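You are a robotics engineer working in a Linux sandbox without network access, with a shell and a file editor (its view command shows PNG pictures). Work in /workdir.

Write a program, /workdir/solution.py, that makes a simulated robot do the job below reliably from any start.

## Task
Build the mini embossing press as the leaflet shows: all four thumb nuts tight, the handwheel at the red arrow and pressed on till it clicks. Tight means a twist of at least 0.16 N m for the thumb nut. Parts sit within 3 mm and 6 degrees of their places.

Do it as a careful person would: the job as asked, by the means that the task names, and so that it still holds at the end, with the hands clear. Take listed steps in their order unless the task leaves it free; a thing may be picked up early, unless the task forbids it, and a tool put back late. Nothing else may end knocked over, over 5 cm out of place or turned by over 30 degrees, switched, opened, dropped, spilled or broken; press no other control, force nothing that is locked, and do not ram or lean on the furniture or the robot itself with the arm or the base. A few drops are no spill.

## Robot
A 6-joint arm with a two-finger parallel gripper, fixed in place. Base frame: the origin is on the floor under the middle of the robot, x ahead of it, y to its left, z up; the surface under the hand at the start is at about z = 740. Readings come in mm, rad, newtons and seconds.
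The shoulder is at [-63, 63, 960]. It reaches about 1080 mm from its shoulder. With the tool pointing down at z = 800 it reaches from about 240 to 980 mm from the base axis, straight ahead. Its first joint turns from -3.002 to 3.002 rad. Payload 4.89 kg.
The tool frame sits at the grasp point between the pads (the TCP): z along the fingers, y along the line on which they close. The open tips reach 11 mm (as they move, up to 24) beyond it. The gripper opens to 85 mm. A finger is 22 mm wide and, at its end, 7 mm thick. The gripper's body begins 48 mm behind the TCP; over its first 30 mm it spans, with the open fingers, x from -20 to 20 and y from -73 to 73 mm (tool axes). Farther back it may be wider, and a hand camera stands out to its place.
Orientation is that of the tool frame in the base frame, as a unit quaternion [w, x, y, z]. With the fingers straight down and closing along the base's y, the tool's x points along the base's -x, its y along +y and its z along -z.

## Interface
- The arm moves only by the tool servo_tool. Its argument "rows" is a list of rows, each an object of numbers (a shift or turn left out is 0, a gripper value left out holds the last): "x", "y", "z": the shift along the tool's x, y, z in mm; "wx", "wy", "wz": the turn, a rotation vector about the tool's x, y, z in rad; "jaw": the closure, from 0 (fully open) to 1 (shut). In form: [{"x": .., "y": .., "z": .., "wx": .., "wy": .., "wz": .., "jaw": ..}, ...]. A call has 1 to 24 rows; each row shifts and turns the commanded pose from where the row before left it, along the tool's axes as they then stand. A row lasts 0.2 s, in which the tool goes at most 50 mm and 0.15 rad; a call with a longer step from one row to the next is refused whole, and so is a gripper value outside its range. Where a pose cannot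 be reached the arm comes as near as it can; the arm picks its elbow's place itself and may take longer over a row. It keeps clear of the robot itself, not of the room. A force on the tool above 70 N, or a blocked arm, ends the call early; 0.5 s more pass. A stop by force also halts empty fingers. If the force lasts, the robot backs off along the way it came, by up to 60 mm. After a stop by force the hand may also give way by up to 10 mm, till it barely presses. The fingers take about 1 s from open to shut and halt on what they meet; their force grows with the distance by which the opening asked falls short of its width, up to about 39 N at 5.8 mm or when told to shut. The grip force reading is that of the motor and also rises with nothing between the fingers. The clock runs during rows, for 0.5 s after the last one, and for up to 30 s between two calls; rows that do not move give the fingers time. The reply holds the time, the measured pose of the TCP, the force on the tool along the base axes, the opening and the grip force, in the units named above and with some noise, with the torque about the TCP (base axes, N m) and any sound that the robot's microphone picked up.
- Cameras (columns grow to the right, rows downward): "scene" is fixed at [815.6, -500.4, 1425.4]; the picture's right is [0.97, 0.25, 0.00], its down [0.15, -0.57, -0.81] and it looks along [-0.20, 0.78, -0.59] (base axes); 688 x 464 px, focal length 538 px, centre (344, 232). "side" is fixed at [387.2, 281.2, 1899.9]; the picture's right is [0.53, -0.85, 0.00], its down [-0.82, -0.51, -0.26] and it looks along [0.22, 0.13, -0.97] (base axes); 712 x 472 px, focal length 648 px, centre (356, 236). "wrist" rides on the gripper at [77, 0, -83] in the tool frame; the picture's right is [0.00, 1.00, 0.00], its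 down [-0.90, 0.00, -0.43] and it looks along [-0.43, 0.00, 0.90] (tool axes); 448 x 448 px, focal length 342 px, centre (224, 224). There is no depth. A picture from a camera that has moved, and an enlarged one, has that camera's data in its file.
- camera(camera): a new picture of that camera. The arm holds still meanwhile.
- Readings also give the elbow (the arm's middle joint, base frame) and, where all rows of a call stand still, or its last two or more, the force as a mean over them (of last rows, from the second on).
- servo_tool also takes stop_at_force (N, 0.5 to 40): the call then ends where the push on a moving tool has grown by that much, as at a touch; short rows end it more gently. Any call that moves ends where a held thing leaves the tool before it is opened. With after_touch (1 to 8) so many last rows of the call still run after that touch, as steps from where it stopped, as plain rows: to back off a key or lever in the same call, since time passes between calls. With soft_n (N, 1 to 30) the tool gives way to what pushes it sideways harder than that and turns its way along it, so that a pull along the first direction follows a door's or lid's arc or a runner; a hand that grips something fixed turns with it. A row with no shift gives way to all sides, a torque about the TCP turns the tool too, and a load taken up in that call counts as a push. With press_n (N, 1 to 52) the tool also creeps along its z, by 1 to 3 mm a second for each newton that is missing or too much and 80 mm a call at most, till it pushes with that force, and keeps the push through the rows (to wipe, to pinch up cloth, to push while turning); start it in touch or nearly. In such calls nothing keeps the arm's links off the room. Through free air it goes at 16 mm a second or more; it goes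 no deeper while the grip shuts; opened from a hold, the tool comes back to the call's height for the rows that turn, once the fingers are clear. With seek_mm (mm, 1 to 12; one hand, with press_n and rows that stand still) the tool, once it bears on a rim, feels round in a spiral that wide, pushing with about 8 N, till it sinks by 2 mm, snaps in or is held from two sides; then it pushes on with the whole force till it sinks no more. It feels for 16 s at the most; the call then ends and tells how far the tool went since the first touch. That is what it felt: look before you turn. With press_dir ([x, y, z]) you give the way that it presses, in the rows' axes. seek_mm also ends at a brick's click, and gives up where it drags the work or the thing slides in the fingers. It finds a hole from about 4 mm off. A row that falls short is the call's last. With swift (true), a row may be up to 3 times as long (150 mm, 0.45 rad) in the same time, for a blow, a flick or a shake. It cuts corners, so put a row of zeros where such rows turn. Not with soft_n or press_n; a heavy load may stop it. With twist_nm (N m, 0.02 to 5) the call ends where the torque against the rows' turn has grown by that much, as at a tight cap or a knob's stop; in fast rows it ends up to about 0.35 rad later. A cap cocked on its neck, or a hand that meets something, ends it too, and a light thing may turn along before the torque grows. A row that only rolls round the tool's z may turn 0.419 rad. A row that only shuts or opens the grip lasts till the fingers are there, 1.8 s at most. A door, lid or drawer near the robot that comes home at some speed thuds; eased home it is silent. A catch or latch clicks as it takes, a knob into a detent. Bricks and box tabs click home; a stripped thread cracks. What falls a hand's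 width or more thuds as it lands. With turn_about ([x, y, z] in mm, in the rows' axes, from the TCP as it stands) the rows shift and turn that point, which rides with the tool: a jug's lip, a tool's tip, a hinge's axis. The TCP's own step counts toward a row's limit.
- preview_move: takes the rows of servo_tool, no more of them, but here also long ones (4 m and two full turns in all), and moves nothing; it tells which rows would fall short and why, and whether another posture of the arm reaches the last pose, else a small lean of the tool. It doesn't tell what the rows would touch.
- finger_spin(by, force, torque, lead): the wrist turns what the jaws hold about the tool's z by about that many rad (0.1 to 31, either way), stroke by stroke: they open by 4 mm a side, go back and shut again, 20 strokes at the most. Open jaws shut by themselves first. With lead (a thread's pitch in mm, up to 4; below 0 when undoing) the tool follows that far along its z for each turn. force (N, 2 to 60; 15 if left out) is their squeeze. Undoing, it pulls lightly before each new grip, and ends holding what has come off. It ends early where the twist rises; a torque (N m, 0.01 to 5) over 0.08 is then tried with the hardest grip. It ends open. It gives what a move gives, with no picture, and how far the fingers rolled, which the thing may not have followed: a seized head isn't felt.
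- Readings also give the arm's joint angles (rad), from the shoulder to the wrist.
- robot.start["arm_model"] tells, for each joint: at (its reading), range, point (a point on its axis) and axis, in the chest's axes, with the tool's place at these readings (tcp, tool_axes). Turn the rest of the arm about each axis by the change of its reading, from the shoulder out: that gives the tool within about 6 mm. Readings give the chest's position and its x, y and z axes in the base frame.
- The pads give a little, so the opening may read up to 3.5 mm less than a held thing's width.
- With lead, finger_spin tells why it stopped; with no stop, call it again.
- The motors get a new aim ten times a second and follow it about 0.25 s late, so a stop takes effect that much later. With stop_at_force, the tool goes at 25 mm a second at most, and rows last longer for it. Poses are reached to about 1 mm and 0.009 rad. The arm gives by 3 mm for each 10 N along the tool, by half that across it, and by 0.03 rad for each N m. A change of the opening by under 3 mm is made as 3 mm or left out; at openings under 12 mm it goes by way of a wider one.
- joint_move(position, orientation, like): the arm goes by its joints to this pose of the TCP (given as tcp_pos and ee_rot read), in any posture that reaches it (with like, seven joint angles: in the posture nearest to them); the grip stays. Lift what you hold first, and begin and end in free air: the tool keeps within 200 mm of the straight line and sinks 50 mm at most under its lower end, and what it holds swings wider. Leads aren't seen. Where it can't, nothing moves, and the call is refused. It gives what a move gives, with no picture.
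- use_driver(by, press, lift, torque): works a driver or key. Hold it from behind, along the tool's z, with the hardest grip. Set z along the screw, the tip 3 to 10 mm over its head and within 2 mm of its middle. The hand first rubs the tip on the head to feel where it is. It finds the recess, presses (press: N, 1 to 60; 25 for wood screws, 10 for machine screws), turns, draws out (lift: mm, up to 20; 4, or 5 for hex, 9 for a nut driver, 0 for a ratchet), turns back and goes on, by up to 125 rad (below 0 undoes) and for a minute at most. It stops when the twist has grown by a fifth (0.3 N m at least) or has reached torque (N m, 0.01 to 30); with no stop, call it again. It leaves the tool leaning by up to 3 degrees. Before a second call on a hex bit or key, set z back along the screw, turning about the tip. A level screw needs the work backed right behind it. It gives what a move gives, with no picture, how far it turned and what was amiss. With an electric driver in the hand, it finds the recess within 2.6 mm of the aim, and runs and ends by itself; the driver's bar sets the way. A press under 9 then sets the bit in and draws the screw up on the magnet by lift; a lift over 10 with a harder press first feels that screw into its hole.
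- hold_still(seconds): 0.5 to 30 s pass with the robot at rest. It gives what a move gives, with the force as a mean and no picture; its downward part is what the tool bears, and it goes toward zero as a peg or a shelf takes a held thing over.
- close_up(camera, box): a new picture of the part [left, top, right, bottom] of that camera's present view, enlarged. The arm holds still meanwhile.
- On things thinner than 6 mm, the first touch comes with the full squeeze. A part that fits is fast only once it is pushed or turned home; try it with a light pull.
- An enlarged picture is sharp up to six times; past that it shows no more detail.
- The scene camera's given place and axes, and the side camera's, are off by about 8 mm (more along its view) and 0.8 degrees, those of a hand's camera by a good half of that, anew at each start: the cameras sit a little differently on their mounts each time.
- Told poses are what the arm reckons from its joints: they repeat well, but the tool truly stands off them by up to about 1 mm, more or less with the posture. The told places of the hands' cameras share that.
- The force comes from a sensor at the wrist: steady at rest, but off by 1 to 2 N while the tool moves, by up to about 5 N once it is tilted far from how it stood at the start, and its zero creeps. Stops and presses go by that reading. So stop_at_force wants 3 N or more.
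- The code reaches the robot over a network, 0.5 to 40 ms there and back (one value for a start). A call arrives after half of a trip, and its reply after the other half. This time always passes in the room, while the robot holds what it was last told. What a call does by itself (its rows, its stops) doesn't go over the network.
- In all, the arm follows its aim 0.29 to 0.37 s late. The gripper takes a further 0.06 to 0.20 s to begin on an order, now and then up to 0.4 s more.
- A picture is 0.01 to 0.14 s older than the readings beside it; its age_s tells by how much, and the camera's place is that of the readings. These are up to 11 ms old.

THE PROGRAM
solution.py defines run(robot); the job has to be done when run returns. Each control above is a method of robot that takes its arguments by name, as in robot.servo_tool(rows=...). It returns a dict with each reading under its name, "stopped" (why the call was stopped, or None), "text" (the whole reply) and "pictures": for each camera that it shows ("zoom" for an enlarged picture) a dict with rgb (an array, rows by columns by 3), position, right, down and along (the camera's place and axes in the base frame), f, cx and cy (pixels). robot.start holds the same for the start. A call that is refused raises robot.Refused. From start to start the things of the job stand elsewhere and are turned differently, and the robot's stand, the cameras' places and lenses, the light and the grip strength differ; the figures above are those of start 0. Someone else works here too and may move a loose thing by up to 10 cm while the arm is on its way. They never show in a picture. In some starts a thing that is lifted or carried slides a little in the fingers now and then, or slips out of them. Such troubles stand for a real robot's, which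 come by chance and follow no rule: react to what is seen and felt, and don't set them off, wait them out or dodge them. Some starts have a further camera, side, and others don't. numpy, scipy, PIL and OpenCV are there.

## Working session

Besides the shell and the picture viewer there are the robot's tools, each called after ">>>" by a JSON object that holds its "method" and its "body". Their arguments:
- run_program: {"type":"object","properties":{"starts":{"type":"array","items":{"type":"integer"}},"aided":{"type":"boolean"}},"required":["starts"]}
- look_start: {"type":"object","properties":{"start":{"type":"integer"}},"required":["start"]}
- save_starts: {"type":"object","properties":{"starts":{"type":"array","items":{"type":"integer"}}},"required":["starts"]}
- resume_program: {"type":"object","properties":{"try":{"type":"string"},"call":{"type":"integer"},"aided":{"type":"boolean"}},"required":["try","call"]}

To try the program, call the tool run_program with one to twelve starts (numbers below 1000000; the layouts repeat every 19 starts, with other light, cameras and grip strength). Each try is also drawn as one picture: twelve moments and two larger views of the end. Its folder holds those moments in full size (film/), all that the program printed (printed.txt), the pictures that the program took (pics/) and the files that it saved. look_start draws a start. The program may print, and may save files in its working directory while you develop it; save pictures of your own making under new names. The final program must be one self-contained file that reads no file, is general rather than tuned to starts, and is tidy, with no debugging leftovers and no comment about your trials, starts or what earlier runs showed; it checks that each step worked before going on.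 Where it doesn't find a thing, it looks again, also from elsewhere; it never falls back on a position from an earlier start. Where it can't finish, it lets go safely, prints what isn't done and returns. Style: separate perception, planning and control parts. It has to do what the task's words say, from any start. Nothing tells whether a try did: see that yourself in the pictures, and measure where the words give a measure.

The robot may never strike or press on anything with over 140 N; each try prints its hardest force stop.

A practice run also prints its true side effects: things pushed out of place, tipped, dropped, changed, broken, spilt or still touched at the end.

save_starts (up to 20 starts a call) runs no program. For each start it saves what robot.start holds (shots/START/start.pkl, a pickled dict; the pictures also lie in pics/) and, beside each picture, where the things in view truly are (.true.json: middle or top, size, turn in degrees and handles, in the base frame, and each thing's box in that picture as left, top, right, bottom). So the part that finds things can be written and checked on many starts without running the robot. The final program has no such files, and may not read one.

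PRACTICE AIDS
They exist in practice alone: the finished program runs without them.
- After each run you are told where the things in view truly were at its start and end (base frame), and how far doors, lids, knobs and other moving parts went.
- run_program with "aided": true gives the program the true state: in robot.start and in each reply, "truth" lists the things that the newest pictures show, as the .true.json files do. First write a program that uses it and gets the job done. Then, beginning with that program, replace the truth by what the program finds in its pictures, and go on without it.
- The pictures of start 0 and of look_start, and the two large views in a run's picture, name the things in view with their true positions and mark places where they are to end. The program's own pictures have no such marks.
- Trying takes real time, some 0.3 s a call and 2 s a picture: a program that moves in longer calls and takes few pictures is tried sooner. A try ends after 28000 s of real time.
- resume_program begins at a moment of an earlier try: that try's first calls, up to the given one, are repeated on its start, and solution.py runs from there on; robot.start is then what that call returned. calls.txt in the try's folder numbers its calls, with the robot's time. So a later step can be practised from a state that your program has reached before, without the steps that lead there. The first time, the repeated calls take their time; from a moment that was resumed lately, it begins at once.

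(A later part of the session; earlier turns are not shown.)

```bash
cd /workdir && cat src/00_head.py src/10_shapes.py src/12_kinds.py
```

```text
"""Builds the mini embossing press as its leaflet shows.

Parts of this file: models, perception, planning, control, and the job itself.
Lengths are in mm, angles in degrees unless named otherwise, poses are 4x4 matrices.
"""
import functools
import itertools
from dataclasses import dataclass, field

import cv2
import numpy as np
from scipy import ndimage
from scipy.spatial.transform import Rotation

X, Y, Z = AXES = np.eye(3)
inv = np.linalg.inv
norm = np.linalg.norm


def unit(vectors):
    return vectors / np.maximum(norm(vectors, axis=-1, keepdims=True), 1e-9)


def frame(turn=AXES, place=(0, 0, 0)):
    pose = np.eye(4)
    pose[:3, :3], pose[:3, 3] = turn, place
    return pose


def about(axis, degrees):
    return Rotation.from_rotvec(np.radians(degrees) * np.asarray(axis, float)).as_matrix()


def turn_of(matrix):
    """The rotation vector of a rotation or pose, in degrees."""
    return np.degrees(Rotation.from_matrix(matrix[:3, :3]).as_rotvec())


def heading_of(vector):
    return np.degrees(np.arctan2(vector[1], vector[0]))


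def towards(heading):
    return about(Z, heading)[:, 0]


def apply(pose, points):
    return np.asarray(points, float) @ pose[:3, :3].T + pose[:3, 3]


def shifted(pose, by):
    return frame(pose[:3, :3], pose[:3, 3] + by)


def nudged(pose, step):
    """The pose shifted by step[:3] and turned about its own origin by step[3:], in outer axes."""
    return frame(Rotation.from_rotvec(np.radians(step[3:])).as_matrix() @ pose[:3, :3], pose[:3, 3] + step[:3])


def step_between(start, end):
    """The step that nudges one pose to another."""
    return np.r_[end[:3, 3] - start[:3, 3], turn_of(end[:3, :3] @ start[:3, :3].T)]


def pointing_down(heading, pitch=0.0):
    """Tool axes with the camera behind the heading; a positive pitch raises the camera."""
    return about(Z, heading) @ np.diag([-1.0, 1.0, -1.0]) @ about(Y, pitch)


class Setback(Exception):
    """A step did not work; it may be tried again after a new look, first of all around the place."""

    def __init__(self, text, place=None):
        super().__init__(text)
        self.place = place


def trace(*words, level=1):
    if globals().get("TRACE", 0) >= level:
        print(*words)
# ======================================================================================
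# Models
# ======================================================================================

class Shape:
    """A rigid thing as convex bodies, with samples along the edges that show in a picture.

    An edge sample has a centre, a tangent, a rounding radius and the normals of the two faces
    that meet there. The side of a rod counts as four fully rounded edges.
    """

    def __init__(self, spacing=3.0):
        self.spacing = spacing
        self.bodies, self.corners, self.samples = [], [], []

    def edge(self, centres, tangents, first, second, length, radius=0.0):
        columns = [np.broadcast_to(v, centres.shape) for v in (centres, tangents, first, second)]
        self.samples.append(np.column_stack(columns + [np.full((len(centres), 2), (radius, length / len(centres)))]))

    def line(self, start, end, first, second, radius=0.0):
        start, run = np.array(start, float), np.subtract(end, start)
        count = max(2, int(norm(run) / self.spacing + 0.37))
        self.edge(start + np.outer((np.arange(count) + 0.5) / count, run), run / norm(run), first, second,
                  norm(run), radius)

    def arc(self, centre, axis, radius, hole=False, span=(0, 360), bevel=0.0):
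        """The round edge of a face with this normal; its angles start from the next axis."""
        first = np.roll(np.abs(axis), 1)
        length = radius * np.radians(span[1] - span[0])
        count = max(int((span[1] - span[0]) / 18), int(length / self.spacing + 0.37))
        angles = np.radians(span[0] + (span[1] - span[0]) * (np.arange(count) + 0.5) / count)
        outward = np.outer(np.cos(angles), first) + np.outer(np.sin(angles), np.roll(first, 1))
        points, tangents, side = centre + radius * outward, np.cross(axis, outward), -outward if hole else outward
        if bevel:
            points = points - 0.3 * unit(axis + side)
            self.edge(points - bevel * side, tangents, axis, unit(axis + side), length, 0.3)
            self.edge(points - bevel * axis, tangents, unit(axis + side), side, length, 0.3)
        else:
            self.edge(points, tangents, axis, side, length)

    def polygon(self, corners, normal, hole=False):
        """The straight edges around a face, or around a hole in it."""
        corners = np.array(corners, float)
        for start, end in zip(corners, np.roll(corners, 1, axis=0)):
            side = np.cross(end - start, normal) / norm(end - start)
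            side *= np.sign(side @ (start - corners.mean(0))) * (-1 if hole else 1)
            self.line(start, end, normal, side)

    def body(self, normals, corners, rounding=0.0):
        self.corners.append(np.array(corners, float))
        self.bodies.append(np.column_stack([normals, 0.3 * rounding - (self.corners[-1] @ normals.T).max(0)]))

    def box(self, xs, ys, zs, rounding=0.0, edges=True, solid=True):
        limits = np.sort([xs, ys, zs], axis=1)
        if solid:
            self.body(np.r_[AXES, -AXES], list(itertools.product(*limits)), rounding)
        centre, half = limits.mean(1), np.ptp(limits, axis=1) / 2 - rounding
        for k, a, b in itertools.product(range(3 if edges else 0), (-1, 1), (-1, 1)):
            first, second = a * AXES[k - 1], b * AXES[k - 2]
            middle, along = centre + (first + second) * half, AXES[k] * half
            self.line(middle - along, middle + along, first, second, rounding)

    def prism(self, axis, ends, section):
        """A body without edges along one of the axes, with this convex section in the two next axes."""
        section = cv2.convexHull(np.array(section, np.float32))[:, 0] @ [np.roll(axis, 1), np.roll(axis, 2)]
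        normals = unit(np.cross(section - np.roll(section, 1, axis=0), axis))
        self.body(np.r_[normals, [axis, -axis]], [corner + end * axis for end in ends for corner in section])

    def rod(self, centre, axis, radius, ends, bevels=(0, 0), edges=True, solid=True):
        ring = np.array([about(axis, 30 * k) @ np.roll(axis, 1) for k in range(12)])
        start, end = (centre + axis * end for end in ends)
        if solid:
            self.body(np.r_[ring @ about(axis, 15), [axis, -axis]], np.r_[start + radius * ring, end + radius * ring],
                      1.5 * max(bevels))
        if edges:
            self.arc(start, -axis, radius, bevel=bevels[0])
            self.arc(end, axis, radius, bevel=bevels[1])
            for k in range(0, 12, 3):
                self.line(start + bevels[0] * axis, end - bevels[1] * axis, ring[k], ring[k - 3], radius)

    def finish(self):
        self.samples = np.concatenate(self.samples or [np.zeros((0, 14))])
        self.solid = Solid(self.bodies)
        self.hull = np.concatenate(self.corners)
        self.middle = (self.hull.min(0) + self.hull.max(0)) / 2
        self.radius = norm(self.hull - self.middle, axis=1).max()
        return self

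    def carrying(self, other, pose):
        """This shape with another on it, whose edges count for less as it has some play."""
        shape, added = Shape(), other.samples[::2].copy()
        added[:, :12] = (added[:, :12].reshape(-1, 3) @ pose[:3, :3].T).reshape(-1, 12) + np.r_[pose[:3, 3], np.zeros(9)]
        added[:, 13] *= 0.8
        shape.samples, shape.bodies = [self.samples, added], self.bodies + other.solid.moved(pose)
        shape.corners = self.corners + [apply(pose, corners) for corners in other.corners]
        return shape.finish()

    def skin(self):
        """Points all over the surface; they lie closer together on small bodies."""
        points = list(self.corners)
        for planes, corners in zip(self.bodies, self.corners):
            low, high = corners.min(0), corners.max(0)
            spacing = np.clip(np.sort(high - low)[1] / 5, 4, 12)
            grid = np.array(list(itertools.product(*map(np.linspace, low, high, ((high - low) / spacing + 2).astype(int)))))
            grid = grid[abs((grid @ planes[:, :3].T + planes[:, 3]).max(1)) < 0.6 * spacing]
            for _ in range(3):
                heights = grid @ planes[:, :3].T + planes[:, 3]
                grid = grid - heights.max(1)[:, None] * planes[heights.argmax(1), :3]
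            points.append(grid)
        points = np.concatenate(points)
        return points[self.solid.distance(points) > -1]


class Solid:
    """A union of convex bodies, each a set of planes with outward normals."""

    def __init__(self, bodies):
        self.bodies = list(bodies)
        self.planes = np.concatenate(self.bodies).astype(np.float32)
        self.starts = np.cumsum([0] + [len(planes) for planes in self.bodies[:-1]])

    def moved(self, pose, grown=0.0):
        return [planes @ inv(pose) - [0, 0, 0, grown] for planes in self.bodies]

    def heights(self, points):
        return self.planes[:, :3] @ np.asarray(points, np.float32).T + self.planes[:, 3:]

    def distance(self, points):
        """A lower bound on each point's distance; negative inside."""
        return np.maximum.reduceat(self.heights(points), self.starts).min(0)

    def holds(self, points):
        return self.distance(points) < 0

    def hides(self, points, eye):
        """Whether a body lies between each point and the eye."""
        here, there = self.heights(points), self.heights([eye])
        with np.errstate(divide="ignore", invalid="ignore"):
            crossing = here / (here - there)
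        enter = np.where(here > 0, np.where(there > 0, 2, crossing), 0)
        leave = np.where((there > 0) & (here <= 0), crossing, 1)
        return (np.maximum.reduceat(enter, self.starts) < np.minimum.reduceat(leave, self.starts)).any(0)


POSTS = np.array([(x, y, 0) for x in (-66, 66) for y in (-27, 27)], float)
D = dict(bx=85, by=75, bz=16, br=3.0, sy=45, sox=40.05, soy=18.05, six=35.3, siy=13.3, sz=28, pr=3.93, pz=107, tr=3.0, tz=121.35, px=66, py=27,
         ax0=77.0, ax1=83, aw=7, az=16.05, thr=3.9, thz=119,
         kx=8.87, ky=37.85, kh=4.77, kn=6.6, kp=27, kz=16.95, cz=9, knz=0.0,
         rr=15, rx=55.8, jr=5.95, jx=76, lx=92, sr=4.9, sx=106, ro=1.0,
         fx=35, fy=13, fz=41, tx=54, ty=25.95, tt=48, ex=48, ez=61, to=0.8, ey=25.95,
         lpx=78, lpy=40, lpz=6, lph=4.75, hx=33.5, hy=7.8, hz0=28, hz1=37.3, ho=3, hlx=25, hly=6,
         nr=13.55, nz0=-3.55, nz1=7.5, nc=7.9, nh=4.22, ncz=-7.5,
         wr=40.0, wz=11, wi=34, ww=3.5, whr=12, whz=27, wp=33, wpr=6, wpz=33.5, wo=0.9, who=1.9, wpo=1, wio=0, wp0=13)


def base_shape():
    shape = Shape()
    shape.box((-D["bx"], D["bx"]), (-D["by"], D["by"]), (0, D["bz"]), D["br"])
    shape.samples = [edge for edge in shape.samples if edge[:, 2].max() > 8]
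    for y in (-D["sy"], D["sy"]):
        shape.box((-D["sox"], D["sox"]), (y - D["soy"], y + D["soy"]), (D["bz"], D["sz"]), solid=False)
        for side in (-1, 1):
            shape.box((side * D["six"], side * D["sox"]), (y - D["soy"], y + D["soy"]), (D["bz"], D["sz"]), edges=False)
            shape.box((-D["six"], D["six"]), (y + side * D["siy"], y + side * D["soy"]), (D["bz"], D["sz"]), edges=False)
        shape.polygon([(a * D["six"], y + b * D["siy"], D["sz"]) for a, b in ((1, 1), (-1, 1), (-1, -1), (1, -1))], Z, True)
    for post in POSTS / [66, 27, 1] * [D["px"], D["py"], 0]:
        shape.rod(post, Z, D["pr"], (D["bz"], D["thz"]))
        shape.rod(post, Z, D["tr"], (D["thz"], D["tz"]))
    shape.polygon([(D["ax0"], -D["aw"], D["az"]), (D["ax0"], D["aw"], D["az"]), (D["ax1"], 0, D["az"])], Z, True)
    return shape.finish()


def block_shape(half, notches):
    """A bearing block of this half height, notched on top (1) or beneath (-1)."""
    shape = Shape(2.5)
    kx, ky, kn = D["kx"], D["ky"], D["kn"]
    shape.box((-kx, kx), (-ky, ky), (-half, half), edges=False)
    for a, b in itertools.product((-1, 1), repeat=2):
        shape.line((a * kx, b * ky, -half), (a * kx, b * ky, half), a * X, b * Y)
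        shape.line((-kx, a * ky, b * half), (kx, a * ky, b * half), a * Y, b * Z)
        shape.arc((0, a * D["kp"], b * half), b * Z, D["kh"], hole=True)
        for end in (-1, 1):
            shape.line((a * kx, end * kn * (b in notches), b * half), (a * kx, end * ky, b * half), a * X, b * Z)
        if b in notches:
            shape.line((-kx, a * kn, b * half), (kx, a * kn, b * half), -a * Y, b * Z)
            shape.arc((a * kx, 0, b * (half + D["knz"])), a * X, kn, hole=True, span=(90 + 90 * b, 270 + 90 * b))
    return shape.finish()


def roller_shape(long):
    shape = Shape()
    shape.rod(0, X, D["rr"], (-D["rx"], D["rx"]), (D["ro"], D["ro"]))
    shape.rod(0, X, D["jr"], (-D["jx"], -D["rx"]), (1, 0))
    shape.rod(0, X, D["jr"], (D["rx"], D["lx"] if long else D["jx"]), (0, 0 if long else 1))
    if long:
        shape.rod(0, X, D["sr"], (D["lx"], D["sx"]), (0, 1))
    return shape.finish()


def feed_shape():
    shape = Shape()
    shape.box((-D["fx"], D["fx"]), (-D["fy"], D["fy"]), (0, D["fz"]), D["to"])
    shape.box((-D["ex"] - 2, D["ex"] + 2), (-D["ty"], D["ty"]), (D["fz"], D["tt"]), D["to"])
    for side in (-1, 1):
        shape.box((side * D["ex"], side * D["tx"]), (-D["ey"], D["ey"]), (D["fz"], D["ez"]), D["to"])
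    return shape.finish()


def plate_shape():
    shape = Shape()
    shape.box((-D["lpx"], D["lpx"]), (-D["lpy"], D["lpy"]), (0, D["lpz"]))
    shape.samples = [edge for edge in shape.samples if edge[:, 2].min() > 5]
    for post in POSTS:
        shape.arc(post + D["lpz"] * Z, Z, D["lph"], hole=True)
    shape.box((-D["hx"], D["hx"]), (-D["hy"], D["hy"]), (D["hz0"], D["hz1"]), D["ho"])
    for side in (-1, 1):
        shape.box((side * D["hlx"], side * D["hx"]), (-D["hly"], D["hly"]), (D["lpz"], D["hz0"]), edges=False)
    return shape.finish()


def nut_shape():
    shape = Shape(1.7)
    shape.rod(0, Z, D["nr"], (D["nz0"], D["nz1"]), edges=False)
    for height, normal in ((D["nz0"], -Z), (D["nz1"], Z)):
        shape.polygon([D["nr"] * towards(30 * k) + height * Z for k in range(12)], normal)
    for k in range(12):
        corner = (D["nr"] - 0.1) * towards(30 * k)
        shape.line(corner + D["nz0"] * Z, corner + D["nz1"] * Z, towards(30 * k - 15), towards(30 * k + 15), 0.1)
    shape.rod(0, Z, D["nc"], (D["ncz"], D["nz0"]))
    shape.arc(D["nz1"] * Z, Z, D["nh"], hole=True)
    shape.arc(D["ncz"] * Z, -Z, D["nh"], hole=True)
    return shape.finish()


def wheel_shape():
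    shape = Shape()
    shape.rod(0, Z, D["wr"], (0, D["wz"]), (0, D["wo"]), solid=False)
    shape.rod(0, Z, D["wr"] - 1, (0, D["ww"]), edges=False)
    for heading in range(0, 360, 30):
        shape.prism(Z, (0, D["wz"] - 0.3), [r * towards(heading + k)[:2] for r in (D["wi"] + 1.3, D["wr"] - 0.3) for k in (0, 30)])
    shape.arc(D["wz"] * Z, Z, D["wi"], hole=True, bevel=D["wio"])
    shape.rod(0, Z, D["whr"], (D["ww"], D["whz"]), (0, D["who"]))
    shape.rod(D["wp"] * X, Z, D["wpr"], (D["wz"], D["wpz"]), edges=False)
    for heading in range(0, 360, 90):
        shape.line((D["wp"], 0, 18), (D["wp"], 0, 31), towards(heading), towards(heading + 90), D["wpr"])
    return shape.finish()


FULL_OPENING = 85.2


def tip_reach(width):
    """How far the finger tips stand beyond the TCP at this opening."""
    return np.sqrt(57.15 ** 2 - (width / 2 - 4.9) ** 2) - 32.55


@functools.lru_cache(maxsize=64)
def hand_shape(width, whole=True):
    """The gripper in the tool frame: the whole of it with its camera, or as much as that camera sees."""
    shape, tip, half = Shape(), tip_reach(width), width / 2
    widest = 61 + 0.28 * half
    for side in ([1, 1], [-1, 1]):
        shape.prism(X, (-11, 11), np.multiply(side, [(half, tip), (half + 7, tip), (half + 8, tip - 38), (half, tip - 38)]))
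        shape.prism(X, (-8, 8), np.multiply(side, [(half + 6, tip - 3), (half + 14, tip - 7), (half + 15, tip - 38), (half + 6, tip - 38)]))
        shape.prism(X, (-13.5, 13.5), np.multiply(side, [(half + 1, tip - 36), (half + 17, tip - 36), (half + 32, tip - 54),
                                           (widest, -72), (widest, -98), (30, -98), (half + 1, tip - 54)]))
        shape.prism(X, (-19.5, 19.5), np.multiply(side, [(half + 2, tip - 47), (half + 8, tip - 44), (half + 15, tip - 50), (21, -88), (7, -82)]))
    shape.box((-20, 20), (-42, 42), (-92, -48), edges=False)
    if whole:
        shape.rod(0, Z, 39, (-175, -72), edges=False)
        shape.box((-56, -30), (-18, 18), (-122, -78), edges=False)
        shape.box((30, 101), (-15, 15), (-120, -75), edges=False)
    return shape.finish()
@dataclass
class Grip:
    """A way to take a part, in its own axes. The fingers close along a line through the anchor, reach beyond it
    by the depth, and come from above or leaning about that line."""
    anchor: tuple
    across: np.ndarray
    width: float
    depth: float
    cost: float = 0.0
    leans: tuple = tuple(range(-180, 180, 15))


@dataclass
class Seat:
    """How a part goes on: its places in the base's axes, the way it comes from, and distances along that way at
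    which it first meets its guides, is looked at first and last, and is let go; it is aimed somewhat beyond."""
    places: tuple
    meets: float
    looks: tuple
    let_go: float = 0.0
    beyond: float = 3.0
    way: np.ndarray = field(default_factory=lambda: Z)
    turns: tuple = None
    steepest: float = 32.0


@dataclass(eq=False)
class Kind:
    """A kind of part. It is spotted by its hue, may rest with any of the ups on top, and looks alike after some turns.

    It may lie on a stand of some height; crispness is how well its edges show compared to a matt part's.
    Some of it must show the tint.
    """
    name: str
    shape: Shape
    hue: tuple
    colours: tuple
    grips: list
    seat: Seat = None
    ups: tuple = (Z,)
    alike: tuple = (AXES,)
    mark: tuple = None
    axis: np.ndarray = None
    stand: float = 0.0
    crispness: float = 1.0
    tint: tuple = None


def block_grips(depths):
    flat = [Grip((0, y, 0), X, 17.75, depth, abs(y) / 8 + k) for y in (0, -14, 14) for k, depth in enumerate(depths)]
    return flat + [Grip((0, 0, 0), Y, 75.7, depth, 1.5 + k / 2) for k, depth in enumerate((4.5, 2, -2))]


HALF_TURN = (AXES, about(Z, 180))
TWELFTHS = tuple(about(Z, heading) for heading in range(0, 360, 30))
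NOT_GROUND, GREY, DARK_GREY = ("neutral", "rosy", "teal", "brass"), ("neutral",), ("neutral", "black")
ROLLS = tuple(about(X, angle) for angle in (0, -12, 12))
ROLLER_GRIPS = [Grip((x, 0, 0), roll @ Y, 30, depth, abs(x) / 8, (0,)) for x in (0, -15, 15) for roll, depth in zip(ROLLS, (7, 5, 5))]
FEED_GRIPS = ([Grip((x, 0, 44.5), Y, 51.9, 3.5, abs(x) / 12) for x in (0, -15, 15, -30, 30, -42, 42)]
              + [Grip((x, y, 55), X, 6, depth, 5, tuple(range(-55, 56, 10)))
                 for x in (-51, 51) for y in (0, -10, 10) for depth in (4, 0, -4)]
              + [Grip((0, 0, 20), X, 70, 4, 4), Grip((0, 0, 15), Y, 26, 5, 3)])

BASE = Kind("base", base_shape(), NOT_GROUND, NOT_GROUND, [Grip((0, 0, 22), Y, 63.4, 3, 0, (-8, 8))],
            mark=((79, 0, 16), "rosy", 180))
FOOT = Kind("foot bearing", block_shape(16.95, (1,)), GREY, DARK_GREY, block_grips((-2, -6)),
            Seat(((66, 0, 33), (-66, 0, 33)), 105.4, (148, 113)), (Z, X, -Z, Y), HALF_TURN, tint=("dark",))
LONG = Kind("long drive roller", roller_shape(True), GREY, GREY, ROLLER_GRIPS, Seat(((0, 0, 49.7),), 12, (100, 30), turns=ROLLS),
            axis=X, crispness=0.6)
FEED = Kind("feed table", feed_shape(), ("teal",), ("teal",), FEED_GRIPS,
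            Seat(((0, 45, 16), (0, -45, 16)), 12, (120, 24), 6, 0), (Z, -Z, unit(Y + 0.32 * Z), X), HALF_TURN)
DOUBLE = Kind("double bearing", block_shape(16.95, (1, -1)), ("rosy",), ("rosy",), block_grips((-3, -6)),
              Seat(((66, 0, 67), (-66, 0, 67)), 71.4, (114, 79)), (Z, X, Y), HALF_TURN + (about(X, 180), about(Y, 180)))
IDLE = Kind("short idle roller", roller_shape(False), GREY, GREY, ROLLER_GRIPS,
            Seat(((0, 0, 84),), 12, (67, 30), turns=tuple(turn @ roll for turn in HALF_TURN for roll in ROLLS)),
            alike=HALF_TURN, axis=X, crispness=0.6)
CAP = Kind("bearing cap", block_shape(9, (-1,)), GREY, DARK_GREY, block_grips((4, 1)),
           Seat(((66, 0, 93), (-66, 0, 93)), 37.4, (80, 45)), (Z, X, -Z), HALF_TURN, tint=("dark",))
PLATE = Kind("handle plate", plate_shape(), ("cream",), ("neutral", "teal"),
             [Grip((0, 0, 32), Y, 15.6, 12, 0, (-30, -15, 0, 15, 30))], Seat(((0, 0, 102),), 19.4, (63, 28)),
             alike=HALF_TURN, stand=10)
NUT = Kind("thumb nut", nut_shape(), ("brass",), ("brass",),
           [Grip((0, 0, 2), towards(heading), 26.2, depth, k) for heading in range(15, 180, 30) for k, depth in enumerate((4, 1, -2))],
           Seat(tuple(POSTS + 116 * Z), 12.9, (70, 35), 7, steepest=5), (Z, towards(15), -Z), TWELFTHS, axis=Z)
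WHEEL = Kind("handwheel", wheel_shape(), ("rosy",), ("rosy", "neutral"),
             [Grip((0, 0, 19), towards(heading), 23.6, 7, 0, (-30, 30)) for heading in range(0, 180, 30)],
             Seat(((91.5, 0, 49.4),), 15, (75, 40), 0, 3, X, tuple(about(Y, 90) @ turn for turn in TWELFTHS), 61),
             mark=((33, 0, 28), "neutral", 5), axis=Z)
HANDLE_GRIP = Grip((0, 0, 134), Y, 15.6, 12, 0, (0,))

ORDER = (FOOT, LONG, FEED, DOUBLE, IDLE, CAP, PLATE, NUT, WHEEL)
LOOKALIKES = ((PLATE,), (WHEEL,), (FEED,), (IDLE, LONG), (DOUBLE,), (FOOT, CAP), (NUT,))
TABLE_HEIGHT, MAT_THICKNESS = 740.0, 8.0
THREAD_PITCH, NUT_TORQUE = 1.25, 0.25


@dataclass(eq=False)
class Thing:
    kind: Kind
    pose: np.ndarray
    shape: Shape = None

    def __post_init__(self):
        self.shape = self.shape or self.kind.shape

    @property
    def centre(self):
        return apply(self.pose, self.shape.middle)


def spun_towards(pose, axis, wanted):
    """The pose turned about its own axis till it is as near as can be to the wanted orientation."""
    x, y, z, w = Rotation.from_matrix(pose[:3, :3].T @ wanted[:3, :3]).as_quat()
    return pose @ frame(about(axis, 2 * np.degrees(np.arctan2(axis @ [x, y, z], w))))
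```

```bash
cd /workdir && cat src/20_views.py src/22_fit.py
```

```text
# ======================================================================================
# Perception
# ======================================================================================

def camera_pose(picture):
    axes = Rotation.from_matrix(np.column_stack([picture[name] for name in ("right", "down", "along")]))
    return frame(axes.as_matrix(), picture["position"])


def sample(image, pixels, border=cv2.BORDER_REPLICATE):
    return cv2.remap(image, pixels.astype(np.float32), None, cv2.INTER_LINEAR, borderMode=border)


def rising(values, low, high):
    return np.clip((values - low) / (high - low), 0, 1)


def log_colours(rgb):
    """Redness, yellowness and brightness as logarithms, so that exposure only shifts the last."""
    red, green, blue = np.moveaxis(np.log(cv2.GaussianBlur(np.asarray(rgb, np.float32), (0, 0), 0.7) + 4), -1, 0)
    return red - green, green - blue, green


def colour_cast(pictures):
    """How far the camera's rendering of the pale wooden table is off its colour in white light."""
    red, yellow, light = np.concatenate([np.reshape(log_colours(p["rgb"]), (3, -1)) for p in pictures], axis=1)
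    wood = (abs(red - 0.15) < 0.2) & (yellow < 0.55) & (light > 4)
    wood &= abs(yellow - np.percentile(yellow[wood], 88) + 0.03) < 0.075
    wood &= light >= np.percentile(light[wood], 55)
    return np.array([np.median(red[wood]) - 0.15, np.median(yellow[wood]) - 0.25])


@dataclass
class Calibration:
    """What is known about one camera beyond its told data."""
    error: np.ndarray = field(default_factory=frame)
    cast: tuple = (0.0, 0.0)


class View:
    """A picture with its camera, and the hand and its load that stand in front of it."""

    def __init__(self, picture, calibration, tool=None, width=FULL_OPENING, load=None):
        self.rgb = np.asarray(picture["rgb"], np.float32)
        self.told, self.calibration = camera_pose(picture), calibration
        self.focal, self.centre = picture["f"], np.array([picture["cx"], picture["cy"]]) - 0.5
        self.size = np.array(self.rgb.shape[1::-1])
        self.tool, self.known = tool, {}
        self.hand = hand_shape(round(width, 1), whole=False)
        if load:
            self.hand = self.hand.carrying(load.shape, load.pose)

    @property
    def pose(self):
        return self.told @ self.calibration.error

    @property
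    def eye(self):
        return self.pose[:3, 3]

    def project(self, points):
        pose = self.pose
        local = (points - pose[:3, 3]) @ pose[:3, :3]
        return local[..., :2] / np.maximum(local[..., 2:], 1.0) * self.focal + self.centre

    def scale(self, point):
        """Pixels to the millimetre at that point."""
        return self.focal / max((point - self.eye) @ self.pose[:3, 2], 1.0)

    def inside(self, pixels, border=4):
        return ((pixels > border) & (pixels < self.size - 1 - border)).all(-1)

    def silhouette(self, shape, pose, grown=0):
        mask = np.zeros(self.rgb.shape[:2], np.uint8)
        for corners in shape.corners:
            pixels = np.clip(self.project(apply(pose, corners)), -9000, 9000)
            cv2.fillConvexPoly(mask, cv2.convexHull(np.round(pixels).astype(np.int32)), 1)
        return cv2.dilate(mask, np.ones((2 * int(grown) + 1,) * 2, np.uint8))

    def clear(self):
        """1 where the hand does not block the view."""
        if self.tool is None:
            return np.ones(self.rgb.shape[:2], np.float32)
        return 1 - self.silhouette(self.hand, self.tool, 4).astype(np.float32)

    def hand_bodies(self):
        return [] if self.tool is None else self.hand.solid.moved(self.tool, 0.8)

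    def likeness(self, *colours):
        """For each pixel, from 0 to 1, how like one of the named colours it is."""
        if colours not in self.known:
            red, yellow, light = log_colours(self.rgb)
            red, yellow = red - np.float32(self.calibration.cast[0]), yellow - np.float32(self.calibration.cast[1])
            rosy = rising(red - yellow, 0.15, 0.35)
            brass = rising(yellow - red, 0.2, 0.3) * rising(yellow, 0.2, 0.3)
            plain = rising(red, -0.2, -0.1) * (1 - rosy) * (1 - brass)
            warm = plain * rising(yellow, 0.12, 0.19)
            brown = rising(red - 0.4 * yellow, 0.08, 0.11)
            ground = (light + 0.65 * brown)[warm > 0.9]
            light = light - (np.median(ground) if len(ground) > 200 else np.percentile(light, 70))
            black = rising(light + 0.55 * brown, -0.7, -0.9)
            brown = rising(brown + rising(light, -0.2, -0.6), 0.9, 1.5)
            neutral = plain * np.minimum(rising(yellow, 0.2, 0.12), rising(red + yellow, 0.37, 0.27))
            table = dict(wood=warm * (1 - brown), mat=warm * brown, neutral=neutral, rosy=rosy,
                         cream=neutral * rising(light, -0.45, -0.25), dark=neutral * rising(light, -0.15, -0.35),
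                         teal=rising(red, -0.08, -0.2), brass=brass, black=black)
            self.known[colours] = np.minimum(sum(table[name] for name in colours), 1).astype(np.float32)
        return self.known[colours]


@dataclass
class Outline:
    """The visible edge samples of a thing in one view."""
    view: View
    points: np.ndarray
    pixels: np.ndarray
    normals: np.ndarray
    gains: np.ndarray
    weights: np.ndarray
    rim: np.ndarray
    index: np.ndarray

    def slopes(self, origin):
        """How far each sample moves along its normal, in pixels, per unit of a nudge about the origin."""
        return np.column_stack([self.gains, np.radians(np.cross(self.points - origin, self.gains))])


def outline(shape, pose, view, blockers=(), stride=1):
    samples = shape.samples[::stride]
    eye = apply(inv(pose), view.eye)
    sight = unit(eye - samples[:, :3])
    facing = np.einsum("nij,nj->ni", samples[:, 6:12].reshape(-1, 2, 3), sight)
    rim = facing.min(1) < 0
    index = np.flatnonzero((facing.max(1) > 0) & (rim | (samples[:, 12] == 0) | (samples[:, 12] > 0.2) & (samples[:, 12] < 1.2)))
    samples, sight, rim, facing = samples[index], sight[index], rim[index], facing[index]
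    tangents, bulge = samples[:, 3:6], unit(samples[:, 6:9] + samples[:, 9:12])
    across = np.cross(tangents, sight)
    weights = samples[:, 13] * stride * norm(across, axis=1)
    across = unit(across) * np.where((across * bulge).sum(1) < 0, -1, 1)[:, None]
    local = samples[:, :3] + samples[:, 12:13] * np.where(rim[:, None], across, bulge)
    points = apply(pose, local)
    pixels = view.project(points)
    seen = view.inside(pixels) & ~shape.solid.hides(local + 0.3 * (across * rim[:, None] + bulge) + sight, eye)
    blockers = view.hand_bodies() + list(blockers)
    if blockers and seen.any():
        seen[seen] = ~Solid(blockers).hides(points[seen] + 2 * sight[seen] @ pose[:3, :3].T, view.eye)
    points, pixels, turn = points[seen], pixels[seen], pose[:3, :3]
    along = unit(view.project(points + 0.1 * tangents[seen] @ turn.T) - pixels)
    normals = along[:, ::-1] * [1, -1]
    gains = np.column_stack([((view.project(points + 0.01 * a) - pixels) * normals).sum(1) for a in AXES]) * 100
    sign = np.where((gains * (across[seen] @ turn.T)).sum(1) < 0, -1, 1)[:, None]
    weights = weights * np.where(rim | (samples[:, 12] == 0), 1, 0.3)
    return Outline(view, points, pixels, normals * sign, gains * sign, weights[seen], rim[seen],
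                   index[seen] * stride)


def find_edges(line, reach, gate=None):
    """For each sample the nearby edge's offset along the normal, in pixels, and how clear it is."""
    steps = np.arange(-np.ceil(reach) - 3, np.ceil(reach) + 3.1, 0.5)
    places = line.pixels[:, None] + steps[:, None] * line.normals[:, None]
    sideways = line.normals[:, None, ::-1] * [1, -1]
    profile = sum(sample(line.view.rgb, places + k * sideways) for k in (-1, 0, 1)) / 3
    slope = norm(ndimage.gaussian_filter1d(profile, 1.0, axis=1, order=1), axis=2) * 2
    level = profile.mean(2)[:, 1:-1]
    left, middle, right = slope[:, :-2], slope[:, 1:-1], slope[:, 2:]
    peak = (middle > left) & (middle >= right)
    offsets = steps[1:-1] + 0.25 * (left - right) / np.minimum(left - 2 * middle + right, -1e-6)
    contrast = middle / (2.0 + 0.025 * level)
    clarity = peak * contrast ** 2 / (1 + contrast ** 2) * np.sqrt(middle / (middle.max(1, keepdims=True) + 1e-6))
    if gate is not None:
        clarity *= 0.25 + 0.75 * sample(gate, places[:, 1:-1] - 2.5 * line.normals[:, None])
    best = np.arange(len(slope)), (clarity * np.exp(-(steps[1:-1] / reach) ** 2)).argmax(1)
    return np.where(peak[best], offsets[best], 0), clarity[best]
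@dataclass
class Fit:
    pose: np.ndarray
    support: float
    score: float
    covariance: np.ndarray


def equations(shape, pose, view, reach, blockers=(), colours=None, slack=(0.15, 0.03)):
    """Normal equations for the nudge that lays the shape's edges on the picture's, and how well they lie now.

    The slack (mm, degrees) is how far the view as a whole may be off.
    """
    line = outline(shape, pose, view, blockers)
    if len(line.points) < 4:
        return np.zeros((6, 6)), np.zeros(6), 0.0, 0.0
    scale = np.median(norm(line.gains, axis=1))
    reach = max(reach * scale, 1.5)
    offsets, clarity = find_edges(line, reach, view.likeness(*colours) if colours else None)
    noise = np.hypot(0.45, 0.2 * scale)
    weights = line.weights / 3 * clarity / (1 + (offsets / max(noise, 0.45 * reach)) ** 2) ** 2 / noise ** 2
    slopes = line.slopes(pose[:3, 3])
    matrix, vector = slopes.T @ (slopes * weights[:, None]), slopes.T @ (weights * offsets)
    damping = inv(np.eye(6) + matrix * np.repeat(slack, 3) ** 2)
    hits = line.weights @ (clarity * np.exp(-0.5 * (offsets / (1.5 * noise)) ** 2))
    return damping @ matrix, damping @ vector, hits, line.weights.sum()


def refine(shape, pose, views, doubt, prior=None, blockers=(), colours=None, reaches=(2.0, 1.5, 1.0, 0.7, 0.7)):
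    """Gauss-Newton fit of the edges; doubt is a 6x6 root of the covariance about the prior."""
    prior, stiffness = pose if prior is None else prior, inv(doubt @ doubt.T)
    for reach in reaches:
        matrix, vector, hits, total = map(sum, zip(*(equations(shape, pose, v, reach, blockers, colours) for v in views)))
        covariance = inv(matrix + stiffness)
        pose = nudged(pose, covariance @ (vector + stiffness @ step_between(pose, prior)))
    return Fit(pose, hits / max(total, 1.0), hits - 0.38 * total, covariance)


class Relief:
    """How strongly edges of each direction, with a thing's colour on their inner side, show around a place."""

    TURNS = 16

    def __init__(self, view, centre, radius, colours, detail=1.2):
        self.view, self.maps = view, {}
        scale = view.scale(centre)
        self.zoom = min(1.0, detail / scale)
        middle = view.project(centre)
        self.corner = np.clip(middle - 1.3 * scale * radius, 0, view.size - 16).astype(int)
        end = np.clip(middle + 1.3 * scale * radius, self.corner + 16, view.size).astype(int)
        self.scale = scale * self.zoom

        def cut(image):
            image = image[self.corner[1]:end[1], self.corner[0]:end[0]]
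            return cv2.resize(image, None, fx=self.zoom, fy=self.zoom, interpolation=cv2.INTER_AREA)

        image = cv2.GaussianBlur(np.log(cut(view.rgb) + 25), (0, 0), 0.6)
        dx, dy = cv2.Sobel(image, -1, 1, 0, scale=1 / 8), cv2.Sobel(image, -1, 0, 1, scale=1 / 8)
        xx, yy, xy = (dx * dx).sum(2), (dy * dy).sum(2), (dx * dy).sum(2)
        power, angle = xx + yy, 0.5 * np.arctan2(2 * xy, xx - yy)
        normal = np.dstack([np.cos(angle), np.sin(angle)])
        grid = np.dstack(np.mgrid[:len(power), :power.shape[1]][::-1])
        ridge = (power >= sample(power, grid + normal)) & (power > sample(power, grid - normal))
        clarity = ridge * power / (power + 0.03 ** 2 + 4 * np.percentile(power, 30)) * cut(view.clear)
        gate = cut(view.likeness(*colours))
        turns = (np.arange(self.TURNS) * 2 * np.pi / self.TURNS).astype(np.float32)
        facing = np.cos(angle[..., None] - turns)
        gates = [(clarity * (0.1 + 0.9 * sample(gate, grid - side * normal)))[..., None] for side in (1.8, -1.8)]
        self.sharp = (np.square(np.square(np.square(facing))) * np.where(facing > 0, *gates)).astype(np.float32)

    def rate(self, line, pose, poses, blur):
        """For each of the poses, the length of the outline (taken at pose) that lies on edges, less a toll."""
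        if blur not in self.maps:
            sigma = max(blur * self.scale, 0.8)
            spread = np.minimum(cv2.GaussianBlur(self.sharp, (0, 0), sigma) * (2.4 * sigma), 1)
            self.maps[blur] = np.pad(spread, ((1, 1), (1, 1), (0, 0)), constant_values=0.15)
        maps = self.maps[blur]
        local = np.column_stack([apply(inv(pose), line.points), np.ones(len(line.points))]).astype(np.float32)
        seen = ((inv(self.view.pose) @ poses)[:, :3].reshape(-1, 4).astype(np.float32) @ local.T).reshape(len(poses), 3, -1)
        factor = np.float32(self.view.focal * self.zoom) / np.maximum(seen[:, 2], 1)
        offset = ((self.view.centre + 0.5 - self.corner) * self.zoom + 1).astype(np.float32)
        column, row = (np.clip(seen[:, k] * factor + offset[k], 0, maps.shape[1 - k] - 1).astype(np.int32) for k in (0, 1))
        turn = np.round(np.arctan2(line.normals[:, 1], line.normals[:, 0]) * self.TURNS / (2 * np.pi)).astype(np.int32)
        hits = maps.ravel().take((row * maps.shape[1] + column) * self.TURNS + turn % self.TURNS)
        return (hits - 0.25) @ line.weights.astype(np.float32)


def nudged_many(pose, steps):
    poses = np.tile(pose, (len(steps), 1, 1))
    poses[:, :3, :3] = Rotation.from_rotvec(np.radians(steps[:, 3:])).as_matrix() @ pose[:3, :3]
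    poses[:, :3, 3] += steps[:, :3]
    return poses


def search(shape, pose, reliefs, doubt, blockers=(), blurs=(3.0, 1.5, 0.8)):
    """Narrows a cloud of poses, drawn from the doubt, down to the one that suits the edges best."""
    random = np.random.default_rng(0)
    prior, mean, root, whiten = pose, np.zeros(6), doubt, inv(doubt)
    stride = 1 + len(shape.samples) // 450
    for blur in blurs:
        lines = [outline(shape, pose, relief.view, blockers, stride) for relief in reliefs]
        toll = 0.006 * sum(line.weights.sum() for line in lines)
        for _ in range(3):
            steps = mean + random.standard_normal((300, 6)) @ root.T
            poses = nudged_many(prior, steps)
            scores = sum(relief.rate(line, pose, poses, blur) for relief, line in zip(reliefs, lines) if len(line.points))
            best = steps[np.argsort(toll * np.square(steps @ whiten.T).sum(1) - scores)[:24]]
            mean = best[:10].mean(0)
            root = np.linalg.cholesky(np.cov(best.T) + 0.25 * root @ root.T)
        pose = nudged(prior, mean)
    return pose


def calibrate(sightings, calibration):
    """Finds the hand camera's mounting error and a level thing's pose, which it returns.

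    A sighting is a view, the thing's pose in that camera's axes, and its covariance.
    """
    pose = sightings[0][0].pose @ sightings[0][1]
    stiffness = np.diag(np.array([99, 99, 99, 0.05, 0.05, 99, 6, 6, 10, 0.6, 0.6, 0.6]) ** -2.0)
    for tolerance in (999, 999, 30, 10, 5, 5, 5):
        level = np.degrees(np.cross(pose[:3, 2], Z))
        matrix, vector = stiffness.copy(), stiffness @ np.r_[0, 0, 0, level, step_between(calibration.error, frame())]
        for view, seen, covariance in sightings:
            miss, weight = step_between(pose, view.pose @ seen), inv(covariance)
            weight = weight / (1 + miss @ weight @ miss / tolerance ** 2)
            turn = view.told[:3, :3]
            swing = np.radians(np.cross(turn.T, pose[:3, 3] - view.eye).T)
            link = np.column_stack([np.eye(6), -np.block([[turn, swing], [0 * turn, turn]])])
            matrix, vector = matrix + link.T @ weight @ link, vector + link.T @ weight @ miss
        step = np.linalg.solve(matrix, vector)
        pose, calibration.error = nudged(pose, step[:6]), nudged(calibration.error, step[6:])
    return pose
```

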